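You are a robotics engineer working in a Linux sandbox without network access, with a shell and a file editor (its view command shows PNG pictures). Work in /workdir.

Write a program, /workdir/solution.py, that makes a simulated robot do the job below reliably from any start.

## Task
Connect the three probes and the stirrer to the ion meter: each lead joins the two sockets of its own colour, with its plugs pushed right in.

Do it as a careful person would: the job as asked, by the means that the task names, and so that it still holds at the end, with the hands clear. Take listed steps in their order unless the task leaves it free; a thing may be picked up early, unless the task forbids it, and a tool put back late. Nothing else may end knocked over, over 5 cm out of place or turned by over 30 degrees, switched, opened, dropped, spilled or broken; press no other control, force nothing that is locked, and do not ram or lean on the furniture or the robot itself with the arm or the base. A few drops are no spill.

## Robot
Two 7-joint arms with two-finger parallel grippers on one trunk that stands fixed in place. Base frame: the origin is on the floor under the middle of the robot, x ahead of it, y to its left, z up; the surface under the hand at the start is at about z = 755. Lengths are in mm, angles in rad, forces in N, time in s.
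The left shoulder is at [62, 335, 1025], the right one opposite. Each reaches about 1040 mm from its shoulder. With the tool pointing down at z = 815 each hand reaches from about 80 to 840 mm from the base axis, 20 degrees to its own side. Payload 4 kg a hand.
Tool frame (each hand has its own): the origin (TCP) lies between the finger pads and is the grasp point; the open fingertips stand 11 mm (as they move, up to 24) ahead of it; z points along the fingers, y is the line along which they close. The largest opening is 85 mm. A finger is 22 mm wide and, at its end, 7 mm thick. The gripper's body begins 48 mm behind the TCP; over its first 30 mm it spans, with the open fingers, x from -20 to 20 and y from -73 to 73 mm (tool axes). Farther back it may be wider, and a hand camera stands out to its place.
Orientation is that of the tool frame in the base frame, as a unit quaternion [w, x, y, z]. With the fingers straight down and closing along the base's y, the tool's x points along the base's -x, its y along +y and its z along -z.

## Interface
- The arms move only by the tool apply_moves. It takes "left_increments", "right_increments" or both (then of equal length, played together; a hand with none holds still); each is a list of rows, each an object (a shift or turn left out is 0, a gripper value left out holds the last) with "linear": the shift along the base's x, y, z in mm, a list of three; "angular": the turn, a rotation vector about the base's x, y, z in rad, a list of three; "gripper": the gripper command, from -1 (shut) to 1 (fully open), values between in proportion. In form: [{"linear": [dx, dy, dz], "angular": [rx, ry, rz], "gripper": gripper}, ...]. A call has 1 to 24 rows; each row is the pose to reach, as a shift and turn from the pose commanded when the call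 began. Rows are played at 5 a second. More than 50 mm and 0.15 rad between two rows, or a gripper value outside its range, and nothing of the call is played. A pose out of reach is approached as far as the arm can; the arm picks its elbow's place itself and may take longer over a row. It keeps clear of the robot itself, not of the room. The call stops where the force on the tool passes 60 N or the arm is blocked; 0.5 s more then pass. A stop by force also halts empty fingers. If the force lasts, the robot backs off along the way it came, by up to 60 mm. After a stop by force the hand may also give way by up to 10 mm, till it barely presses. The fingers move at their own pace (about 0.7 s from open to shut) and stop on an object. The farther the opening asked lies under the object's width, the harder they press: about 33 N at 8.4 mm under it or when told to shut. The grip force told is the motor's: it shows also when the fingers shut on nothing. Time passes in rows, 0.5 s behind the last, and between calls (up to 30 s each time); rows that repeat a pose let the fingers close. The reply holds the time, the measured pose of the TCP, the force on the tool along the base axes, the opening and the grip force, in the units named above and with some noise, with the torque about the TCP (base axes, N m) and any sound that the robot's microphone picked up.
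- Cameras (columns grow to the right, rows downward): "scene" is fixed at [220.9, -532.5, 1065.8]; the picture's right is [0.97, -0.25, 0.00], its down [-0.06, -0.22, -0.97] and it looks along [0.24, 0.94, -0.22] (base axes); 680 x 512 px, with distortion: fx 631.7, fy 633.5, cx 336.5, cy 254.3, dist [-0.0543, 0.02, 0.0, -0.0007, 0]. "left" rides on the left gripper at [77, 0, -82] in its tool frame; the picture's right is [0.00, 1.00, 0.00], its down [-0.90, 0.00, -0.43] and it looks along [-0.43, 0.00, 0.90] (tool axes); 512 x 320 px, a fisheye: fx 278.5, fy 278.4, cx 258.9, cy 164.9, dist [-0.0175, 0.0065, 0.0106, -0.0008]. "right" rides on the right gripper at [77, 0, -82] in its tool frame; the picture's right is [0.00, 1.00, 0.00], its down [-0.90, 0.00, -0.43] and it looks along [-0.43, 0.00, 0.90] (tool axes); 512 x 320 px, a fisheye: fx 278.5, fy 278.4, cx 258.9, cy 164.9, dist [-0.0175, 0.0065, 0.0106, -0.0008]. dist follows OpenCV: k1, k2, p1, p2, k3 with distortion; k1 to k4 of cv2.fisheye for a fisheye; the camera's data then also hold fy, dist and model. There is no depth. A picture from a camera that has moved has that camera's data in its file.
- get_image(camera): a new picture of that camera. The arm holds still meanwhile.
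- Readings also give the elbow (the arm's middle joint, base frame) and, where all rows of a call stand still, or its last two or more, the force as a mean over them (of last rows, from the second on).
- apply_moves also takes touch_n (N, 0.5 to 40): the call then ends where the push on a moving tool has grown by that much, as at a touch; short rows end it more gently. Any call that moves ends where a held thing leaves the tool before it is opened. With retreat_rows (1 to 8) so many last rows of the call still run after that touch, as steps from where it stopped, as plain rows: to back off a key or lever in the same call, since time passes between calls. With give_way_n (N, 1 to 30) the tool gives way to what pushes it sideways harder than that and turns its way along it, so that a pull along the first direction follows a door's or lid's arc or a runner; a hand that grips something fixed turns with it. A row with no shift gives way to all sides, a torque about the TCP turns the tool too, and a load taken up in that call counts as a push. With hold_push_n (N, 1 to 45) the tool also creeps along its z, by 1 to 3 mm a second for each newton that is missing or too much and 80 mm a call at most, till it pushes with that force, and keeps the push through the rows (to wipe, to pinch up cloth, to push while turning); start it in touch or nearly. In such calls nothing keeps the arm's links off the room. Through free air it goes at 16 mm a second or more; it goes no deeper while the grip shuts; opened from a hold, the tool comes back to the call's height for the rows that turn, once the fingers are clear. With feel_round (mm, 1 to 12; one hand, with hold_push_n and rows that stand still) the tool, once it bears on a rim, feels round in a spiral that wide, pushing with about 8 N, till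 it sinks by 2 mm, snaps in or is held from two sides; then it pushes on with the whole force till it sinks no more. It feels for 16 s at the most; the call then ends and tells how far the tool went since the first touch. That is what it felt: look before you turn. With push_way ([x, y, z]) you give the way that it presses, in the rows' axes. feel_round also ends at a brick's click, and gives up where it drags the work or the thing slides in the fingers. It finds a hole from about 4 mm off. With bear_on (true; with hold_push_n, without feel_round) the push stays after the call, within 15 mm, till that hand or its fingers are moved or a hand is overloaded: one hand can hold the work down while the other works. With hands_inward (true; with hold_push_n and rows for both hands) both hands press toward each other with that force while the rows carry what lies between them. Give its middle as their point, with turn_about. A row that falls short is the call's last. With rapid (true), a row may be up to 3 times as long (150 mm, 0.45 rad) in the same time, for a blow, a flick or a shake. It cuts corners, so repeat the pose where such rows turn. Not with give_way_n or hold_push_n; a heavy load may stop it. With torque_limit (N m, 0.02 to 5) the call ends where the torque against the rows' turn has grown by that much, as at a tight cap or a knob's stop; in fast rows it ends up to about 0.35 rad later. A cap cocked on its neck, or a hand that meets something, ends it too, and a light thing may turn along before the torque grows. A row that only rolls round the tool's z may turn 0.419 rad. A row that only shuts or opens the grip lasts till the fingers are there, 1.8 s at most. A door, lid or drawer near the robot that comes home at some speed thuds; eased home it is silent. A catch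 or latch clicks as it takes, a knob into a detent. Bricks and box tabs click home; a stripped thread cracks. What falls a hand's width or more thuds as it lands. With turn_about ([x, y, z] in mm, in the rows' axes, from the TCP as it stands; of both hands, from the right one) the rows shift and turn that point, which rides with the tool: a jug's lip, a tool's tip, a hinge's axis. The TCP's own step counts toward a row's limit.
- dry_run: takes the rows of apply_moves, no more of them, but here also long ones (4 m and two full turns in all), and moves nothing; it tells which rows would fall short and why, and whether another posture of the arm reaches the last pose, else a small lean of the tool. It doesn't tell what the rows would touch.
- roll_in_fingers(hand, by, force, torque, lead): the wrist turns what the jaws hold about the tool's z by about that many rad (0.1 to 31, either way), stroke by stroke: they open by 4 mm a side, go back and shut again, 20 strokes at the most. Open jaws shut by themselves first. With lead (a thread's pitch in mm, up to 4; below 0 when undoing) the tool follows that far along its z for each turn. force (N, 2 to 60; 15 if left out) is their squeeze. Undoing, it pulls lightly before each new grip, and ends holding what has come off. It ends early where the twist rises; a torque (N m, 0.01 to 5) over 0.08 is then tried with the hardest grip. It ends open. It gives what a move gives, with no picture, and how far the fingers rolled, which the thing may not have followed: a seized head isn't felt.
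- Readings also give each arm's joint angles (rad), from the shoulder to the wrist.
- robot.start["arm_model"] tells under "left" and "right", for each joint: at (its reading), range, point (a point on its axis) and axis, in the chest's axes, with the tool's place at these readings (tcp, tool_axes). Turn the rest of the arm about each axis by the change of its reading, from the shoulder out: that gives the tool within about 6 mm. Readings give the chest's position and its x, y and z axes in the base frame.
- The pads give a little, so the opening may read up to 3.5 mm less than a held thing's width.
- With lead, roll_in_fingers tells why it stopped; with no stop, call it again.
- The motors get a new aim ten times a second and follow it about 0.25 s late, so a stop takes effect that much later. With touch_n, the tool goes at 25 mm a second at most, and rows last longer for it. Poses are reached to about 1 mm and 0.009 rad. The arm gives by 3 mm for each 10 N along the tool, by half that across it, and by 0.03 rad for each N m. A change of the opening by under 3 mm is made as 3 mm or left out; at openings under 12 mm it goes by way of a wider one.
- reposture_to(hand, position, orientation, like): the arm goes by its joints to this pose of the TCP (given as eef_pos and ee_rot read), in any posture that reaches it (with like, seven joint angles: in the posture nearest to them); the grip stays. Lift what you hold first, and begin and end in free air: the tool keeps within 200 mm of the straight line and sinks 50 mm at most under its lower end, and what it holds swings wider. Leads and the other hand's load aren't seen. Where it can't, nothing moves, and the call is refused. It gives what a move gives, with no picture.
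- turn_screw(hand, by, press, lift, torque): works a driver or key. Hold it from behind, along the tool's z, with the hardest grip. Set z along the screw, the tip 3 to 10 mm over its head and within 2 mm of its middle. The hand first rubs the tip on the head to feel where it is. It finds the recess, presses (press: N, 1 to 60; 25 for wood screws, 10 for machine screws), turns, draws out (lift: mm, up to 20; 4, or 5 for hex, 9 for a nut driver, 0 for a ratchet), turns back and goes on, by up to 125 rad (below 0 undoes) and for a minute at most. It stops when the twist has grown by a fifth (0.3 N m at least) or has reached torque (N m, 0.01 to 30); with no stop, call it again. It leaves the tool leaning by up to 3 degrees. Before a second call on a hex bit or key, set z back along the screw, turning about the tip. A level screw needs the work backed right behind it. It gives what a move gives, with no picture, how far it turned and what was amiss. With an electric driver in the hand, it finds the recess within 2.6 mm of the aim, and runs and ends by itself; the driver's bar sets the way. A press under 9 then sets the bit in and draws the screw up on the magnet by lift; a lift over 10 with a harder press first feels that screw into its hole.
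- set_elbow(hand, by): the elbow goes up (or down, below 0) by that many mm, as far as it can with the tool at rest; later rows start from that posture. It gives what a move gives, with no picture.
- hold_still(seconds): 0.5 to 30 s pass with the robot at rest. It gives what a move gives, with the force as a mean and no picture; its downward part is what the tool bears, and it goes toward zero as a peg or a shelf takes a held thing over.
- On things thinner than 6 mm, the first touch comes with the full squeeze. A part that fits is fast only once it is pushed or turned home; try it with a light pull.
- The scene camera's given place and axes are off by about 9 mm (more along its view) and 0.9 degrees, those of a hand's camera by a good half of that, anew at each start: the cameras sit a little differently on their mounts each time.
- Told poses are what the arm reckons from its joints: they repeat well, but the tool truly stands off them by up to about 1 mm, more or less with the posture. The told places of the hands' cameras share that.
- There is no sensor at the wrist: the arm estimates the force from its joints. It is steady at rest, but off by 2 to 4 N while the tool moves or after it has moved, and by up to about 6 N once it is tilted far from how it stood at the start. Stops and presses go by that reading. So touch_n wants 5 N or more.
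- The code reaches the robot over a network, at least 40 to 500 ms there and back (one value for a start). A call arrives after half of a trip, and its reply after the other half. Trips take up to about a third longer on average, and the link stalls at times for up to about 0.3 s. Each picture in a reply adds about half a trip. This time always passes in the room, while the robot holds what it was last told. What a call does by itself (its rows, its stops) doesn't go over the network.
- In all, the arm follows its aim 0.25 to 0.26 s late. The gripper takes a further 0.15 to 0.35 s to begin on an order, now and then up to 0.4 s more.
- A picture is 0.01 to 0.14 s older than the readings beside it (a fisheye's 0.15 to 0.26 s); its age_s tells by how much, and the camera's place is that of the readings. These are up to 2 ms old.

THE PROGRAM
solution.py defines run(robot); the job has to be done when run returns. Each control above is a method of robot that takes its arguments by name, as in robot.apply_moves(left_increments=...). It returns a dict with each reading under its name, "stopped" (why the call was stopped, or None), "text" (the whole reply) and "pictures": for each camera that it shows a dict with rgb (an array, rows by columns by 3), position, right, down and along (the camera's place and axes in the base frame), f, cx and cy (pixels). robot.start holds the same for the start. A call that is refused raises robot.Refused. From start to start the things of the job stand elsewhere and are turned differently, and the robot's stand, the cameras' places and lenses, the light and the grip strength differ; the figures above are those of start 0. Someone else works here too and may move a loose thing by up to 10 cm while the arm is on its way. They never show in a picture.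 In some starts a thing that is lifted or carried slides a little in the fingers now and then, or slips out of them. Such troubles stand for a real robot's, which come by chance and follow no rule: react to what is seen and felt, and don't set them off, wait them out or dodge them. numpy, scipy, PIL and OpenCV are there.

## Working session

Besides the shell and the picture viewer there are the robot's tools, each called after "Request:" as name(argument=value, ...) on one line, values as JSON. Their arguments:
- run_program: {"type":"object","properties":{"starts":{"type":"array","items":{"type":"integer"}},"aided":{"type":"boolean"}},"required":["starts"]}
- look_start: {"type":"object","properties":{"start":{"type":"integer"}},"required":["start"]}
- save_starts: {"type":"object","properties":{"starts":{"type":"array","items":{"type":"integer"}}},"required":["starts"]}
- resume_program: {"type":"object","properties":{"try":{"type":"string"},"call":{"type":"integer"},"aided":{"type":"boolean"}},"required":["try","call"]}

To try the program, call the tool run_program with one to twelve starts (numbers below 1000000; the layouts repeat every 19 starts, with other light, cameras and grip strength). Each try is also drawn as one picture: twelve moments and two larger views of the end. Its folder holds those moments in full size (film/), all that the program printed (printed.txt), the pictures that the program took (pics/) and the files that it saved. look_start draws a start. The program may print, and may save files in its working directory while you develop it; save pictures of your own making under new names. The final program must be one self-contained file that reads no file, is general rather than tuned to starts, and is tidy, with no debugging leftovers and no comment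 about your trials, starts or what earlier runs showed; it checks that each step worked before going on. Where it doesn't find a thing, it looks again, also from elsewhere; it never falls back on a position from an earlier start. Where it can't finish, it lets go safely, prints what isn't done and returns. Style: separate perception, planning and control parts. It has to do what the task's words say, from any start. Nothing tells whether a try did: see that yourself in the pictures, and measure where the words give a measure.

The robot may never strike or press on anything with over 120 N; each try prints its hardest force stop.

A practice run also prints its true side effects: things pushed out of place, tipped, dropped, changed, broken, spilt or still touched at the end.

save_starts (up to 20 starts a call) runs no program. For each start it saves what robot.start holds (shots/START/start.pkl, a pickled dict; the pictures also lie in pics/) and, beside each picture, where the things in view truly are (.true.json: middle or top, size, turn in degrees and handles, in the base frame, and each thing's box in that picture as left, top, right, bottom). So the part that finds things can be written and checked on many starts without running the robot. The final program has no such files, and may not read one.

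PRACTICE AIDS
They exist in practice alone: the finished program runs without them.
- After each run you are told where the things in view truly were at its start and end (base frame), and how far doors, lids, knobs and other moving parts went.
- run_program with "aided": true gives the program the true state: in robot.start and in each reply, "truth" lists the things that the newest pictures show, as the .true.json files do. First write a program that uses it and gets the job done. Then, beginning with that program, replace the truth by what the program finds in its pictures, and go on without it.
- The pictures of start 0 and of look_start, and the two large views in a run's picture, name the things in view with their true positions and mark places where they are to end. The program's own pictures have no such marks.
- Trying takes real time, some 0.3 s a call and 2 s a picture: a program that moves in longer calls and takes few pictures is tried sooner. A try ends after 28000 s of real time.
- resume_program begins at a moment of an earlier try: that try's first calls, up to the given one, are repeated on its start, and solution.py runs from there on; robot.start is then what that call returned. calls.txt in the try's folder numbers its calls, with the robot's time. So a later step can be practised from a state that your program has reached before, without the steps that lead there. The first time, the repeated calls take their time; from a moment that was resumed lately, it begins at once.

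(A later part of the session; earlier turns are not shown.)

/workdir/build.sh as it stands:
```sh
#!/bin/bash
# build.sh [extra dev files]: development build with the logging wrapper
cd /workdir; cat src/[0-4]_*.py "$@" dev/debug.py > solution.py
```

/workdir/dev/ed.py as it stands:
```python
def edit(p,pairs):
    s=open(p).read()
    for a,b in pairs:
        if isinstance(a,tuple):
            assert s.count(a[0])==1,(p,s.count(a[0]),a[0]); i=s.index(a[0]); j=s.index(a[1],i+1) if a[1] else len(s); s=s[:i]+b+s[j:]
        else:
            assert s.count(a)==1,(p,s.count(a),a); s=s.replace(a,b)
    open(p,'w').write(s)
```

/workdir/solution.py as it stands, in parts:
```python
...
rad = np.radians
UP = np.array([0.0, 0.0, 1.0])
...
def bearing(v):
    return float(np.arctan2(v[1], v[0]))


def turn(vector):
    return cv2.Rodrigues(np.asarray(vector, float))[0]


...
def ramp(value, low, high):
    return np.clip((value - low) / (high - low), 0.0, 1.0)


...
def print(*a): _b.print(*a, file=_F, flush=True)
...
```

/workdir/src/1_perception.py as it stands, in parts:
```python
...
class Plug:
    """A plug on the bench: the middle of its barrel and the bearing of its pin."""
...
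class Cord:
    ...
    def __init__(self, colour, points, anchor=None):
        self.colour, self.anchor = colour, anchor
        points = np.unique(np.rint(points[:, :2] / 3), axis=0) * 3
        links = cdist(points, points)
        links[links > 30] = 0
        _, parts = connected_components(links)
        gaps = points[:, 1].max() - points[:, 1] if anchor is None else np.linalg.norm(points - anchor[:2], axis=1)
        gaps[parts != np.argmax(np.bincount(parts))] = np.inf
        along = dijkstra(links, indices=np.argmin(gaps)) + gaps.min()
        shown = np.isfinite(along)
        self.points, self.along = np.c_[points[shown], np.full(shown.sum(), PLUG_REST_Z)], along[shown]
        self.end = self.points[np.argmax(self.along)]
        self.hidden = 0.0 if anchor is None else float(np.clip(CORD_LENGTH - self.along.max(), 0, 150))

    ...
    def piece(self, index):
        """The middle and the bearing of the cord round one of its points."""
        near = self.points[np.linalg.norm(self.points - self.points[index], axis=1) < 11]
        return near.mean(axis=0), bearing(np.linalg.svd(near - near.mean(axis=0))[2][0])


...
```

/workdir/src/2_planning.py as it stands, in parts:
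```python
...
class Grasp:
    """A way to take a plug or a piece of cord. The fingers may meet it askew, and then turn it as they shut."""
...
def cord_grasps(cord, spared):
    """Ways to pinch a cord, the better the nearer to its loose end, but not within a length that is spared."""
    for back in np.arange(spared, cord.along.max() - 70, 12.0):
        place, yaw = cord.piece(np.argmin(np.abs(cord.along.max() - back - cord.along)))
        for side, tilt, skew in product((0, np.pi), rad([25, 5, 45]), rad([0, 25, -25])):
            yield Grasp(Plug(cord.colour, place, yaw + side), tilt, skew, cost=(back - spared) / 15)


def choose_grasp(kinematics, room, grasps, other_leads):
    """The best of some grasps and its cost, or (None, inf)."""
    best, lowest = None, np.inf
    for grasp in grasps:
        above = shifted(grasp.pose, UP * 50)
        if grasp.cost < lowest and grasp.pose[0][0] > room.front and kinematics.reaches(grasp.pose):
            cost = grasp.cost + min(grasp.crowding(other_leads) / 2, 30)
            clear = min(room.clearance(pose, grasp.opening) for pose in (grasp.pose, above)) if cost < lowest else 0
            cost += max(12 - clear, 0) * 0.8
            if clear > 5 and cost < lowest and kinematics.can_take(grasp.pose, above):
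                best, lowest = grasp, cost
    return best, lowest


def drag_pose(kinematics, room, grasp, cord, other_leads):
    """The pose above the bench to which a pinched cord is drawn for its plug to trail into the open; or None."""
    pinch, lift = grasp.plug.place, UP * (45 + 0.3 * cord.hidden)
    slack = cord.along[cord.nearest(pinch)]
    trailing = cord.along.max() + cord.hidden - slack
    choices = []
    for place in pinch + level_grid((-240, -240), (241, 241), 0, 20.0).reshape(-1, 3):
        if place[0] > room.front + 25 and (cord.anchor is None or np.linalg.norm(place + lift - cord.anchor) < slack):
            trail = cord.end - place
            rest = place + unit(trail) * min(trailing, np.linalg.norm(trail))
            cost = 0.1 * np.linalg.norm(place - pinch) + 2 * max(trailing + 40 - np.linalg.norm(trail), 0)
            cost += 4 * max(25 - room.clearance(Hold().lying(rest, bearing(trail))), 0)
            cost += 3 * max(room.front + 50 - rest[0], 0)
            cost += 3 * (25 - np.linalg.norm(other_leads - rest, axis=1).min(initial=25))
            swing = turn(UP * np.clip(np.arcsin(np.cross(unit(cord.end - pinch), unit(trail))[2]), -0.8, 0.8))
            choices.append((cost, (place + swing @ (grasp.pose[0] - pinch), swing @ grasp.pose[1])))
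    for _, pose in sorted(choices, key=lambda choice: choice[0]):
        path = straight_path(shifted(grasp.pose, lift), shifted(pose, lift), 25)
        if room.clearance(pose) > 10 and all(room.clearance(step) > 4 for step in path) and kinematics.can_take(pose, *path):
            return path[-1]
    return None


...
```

View /workdir/v/m.png

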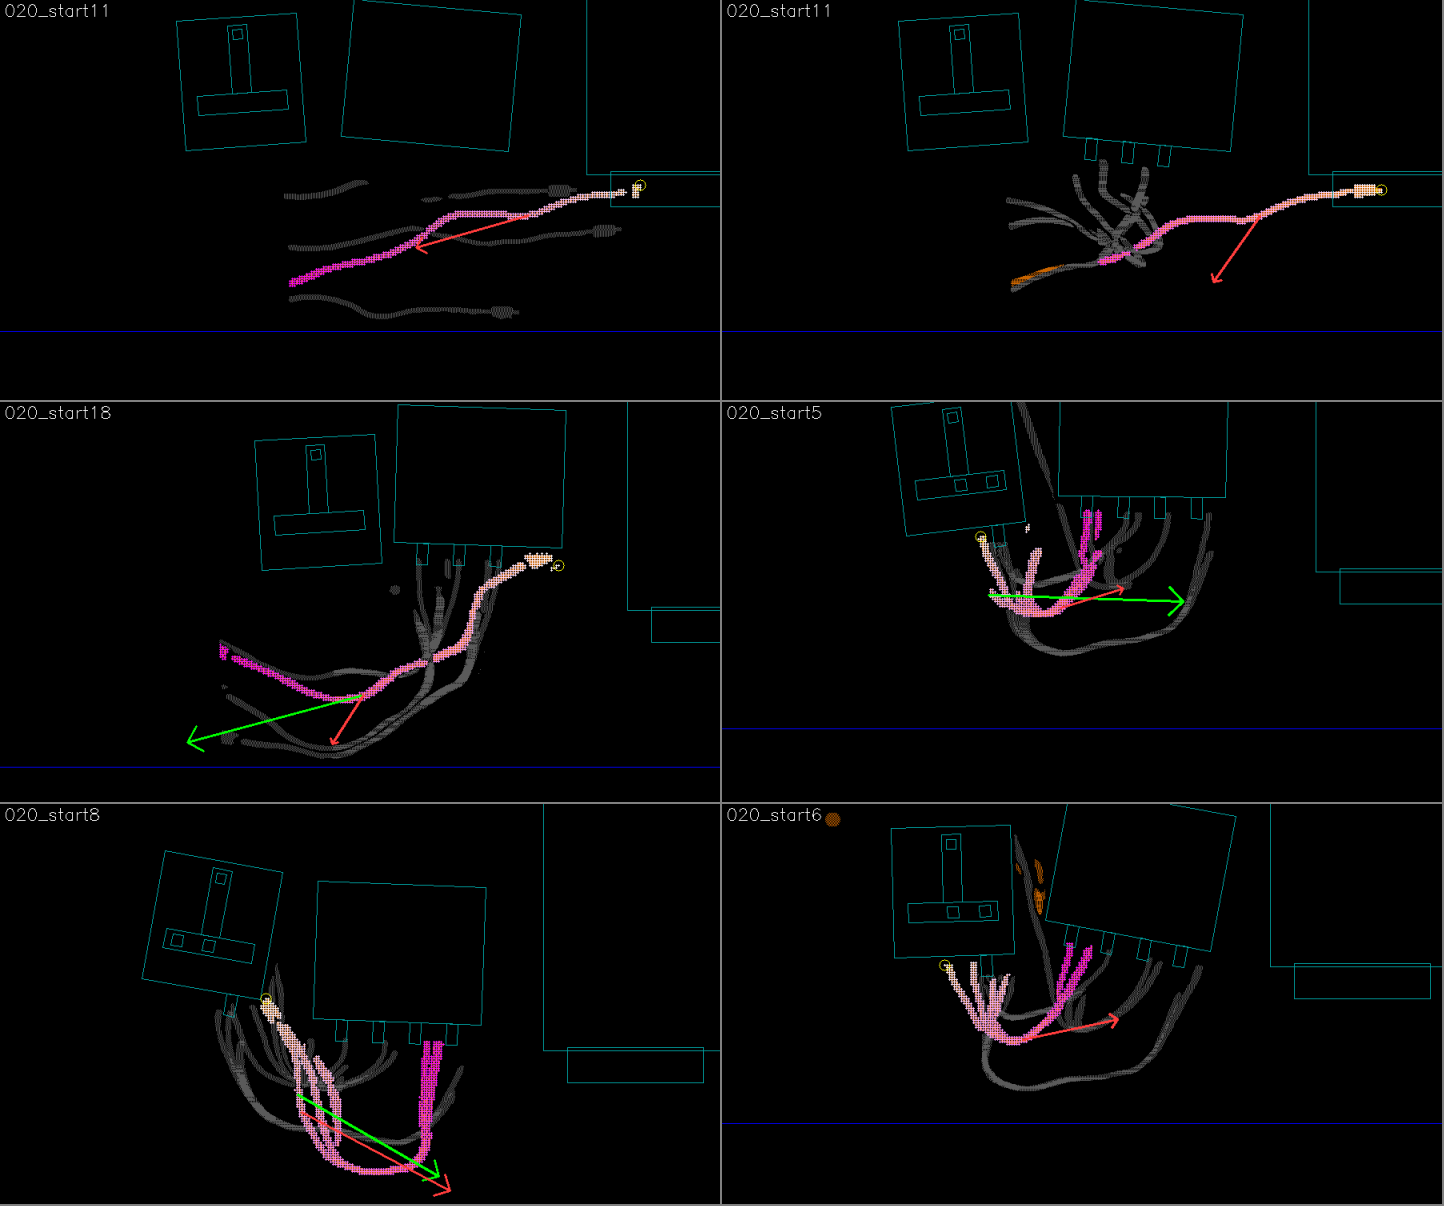

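```bash
cd /workdir && cat > /tmp/e3.py <<'EOF'
exec(open('/workdir/dev/ed.py').read())
edit('/workdir/src/1_perception.py', [
("        points = np.unique(np.rint(points[:, :2] / 3), axis=0) * 3\n", "        points, counts = np.unique(np.rint(points[:, :2] / 3) * 3, axis=0, return_counts=True)\n"),
("        self.end = self.points[", "        self.seen_twice = counts[shown] > 11\n        self.end = self.points["),
('''        """The middle and the bearing of the cord round one of its points."""
        near = self.points[np.linalg.norm(self.points - self.points[index], axis=1) < 11]
        return near.mean(axis=0), bearing(np.linalg.svd(near - near.mean(axis=0))[2][0])
''', '''        """The middle and the bearing of the cord round one of its points, and how well the views agree there."""
        near = np.linalg.norm(self.points - self.points[index], axis=1) < 11
        middle = self.points[near].mean(axis=0)
        return middle, bearing(np.linalg.svd(self.points[near] - middle)[2][0]), self.seen_twice[near].mean()
'''),
])
edit('/workdir/src/2_planning.py', [
(("    for back in np.arange(spared", "def choose_grasp"), '''    for back in np.arange(spared, cord.along.max() - 70, 12.0):
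        index = np.argmin(np.abs(cord.along.max() - back - cord.along) - 4 * cord.seen_twice)
        place, yaw, agreement = cord.piece(index)
        cost = (back - spared) / 15 + 8 * ramp(-agreement, -0.3, 0)
        for side, tilt, skew in product((0, np.pi), rad([25, 5, 45]), rad([0, 25, -25])):
            yield Grasp(Plug(cord.colour, place, yaw + side), tilt, skew, cost=cost)


'''),
("""            swing = turn(UP * np.clip(""", """            cost += 0.2 * np.sum(cdist(other_leads[::10], np.linspace(pinch, place, 8)).min(axis=1) < 35)
            swing = turn(UP * np.clip("""),
])
EOF
python3 /tmp/e3.py && python3 dev/t22.py && ./build.sh && cp solution.py dev/solution_021.py; python3 -c "print([19*k+L for k,L in zip(range(5,60,4),(5,6,8,11,13,18,14,0,1,2,3,4))])"
```

```text
020_start11 left len 459+0 (array([514.7, -21. ]), array([291.3,  25. ,   0. ])) 12.8 [470.5 129.6 826.4] 1.3s
020_start11 right len 459+0 (array([514.7, -21. ]), array([291.3,  25. ,   0. ])) 12.8 [470.5 129.6 826.4] 2.1s
020_start11 left len 476+0 (array([515.3, -32.2]), array([298.5,  25. ,   0. ])) 5.6 [427.2  35.8 826.4] 1.8s
020_start11 right len 476+0 (array([515.3, -32.2]), array([298.5,  25. ,   0. ])) 5.6 [427.2  35.8 826.4] 2.9s
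020_start18 left len 488+0 (array([419.2, 184.1]), array([-57.3,  25. ,   0. ])) 15.2 [353.7 334.1 826.4] 1.8s
020_start18 right len 488+0 (array([419.2, 184.1]), array([-57.3,  25. ,   0. ])) 15.2 [372.7 233.5 826.4] 3.0s
020_start5 left len 243+150 (array([518.7, 237. ]), array([-70.9,  25. ,   0. ])) 6.4 [531.  165.5 871.4] 1.5s
020_start5 right len 243+150 (array([518.7, 237. ]), array([109.1,  25. ,   0. ])) 6.4 [546.3 148.5 871.4] 1.9s
020_start8 left len 452+0 (array([334.1, 228.2]), array([55.8, 25. ,  0. ])) 10.4 [313.6 -23.2 826.4] 1.9s
020_start8 right len 452+0 (array([334.1, 228.2]), array([55.8, 25. ,  0. ])) 10.4 [313.6 -23.2 826.4] 2.9s
020_start6 left len 255+150 (array([484.7, 285.3]), array([93.8, 25. ,  0. ])) 6.4 [489.4 174.9 871.4] 1.6s
020_start6 right len 255+150 (array([484.7, 285.3]), array([93.8, 25. ,  0. ])) 6.4 [489.4 174.9 871.4] 2.1s
[100, 177, 255, 334, 412, 493, 565, 627, 704, 781, 858, 935]
```

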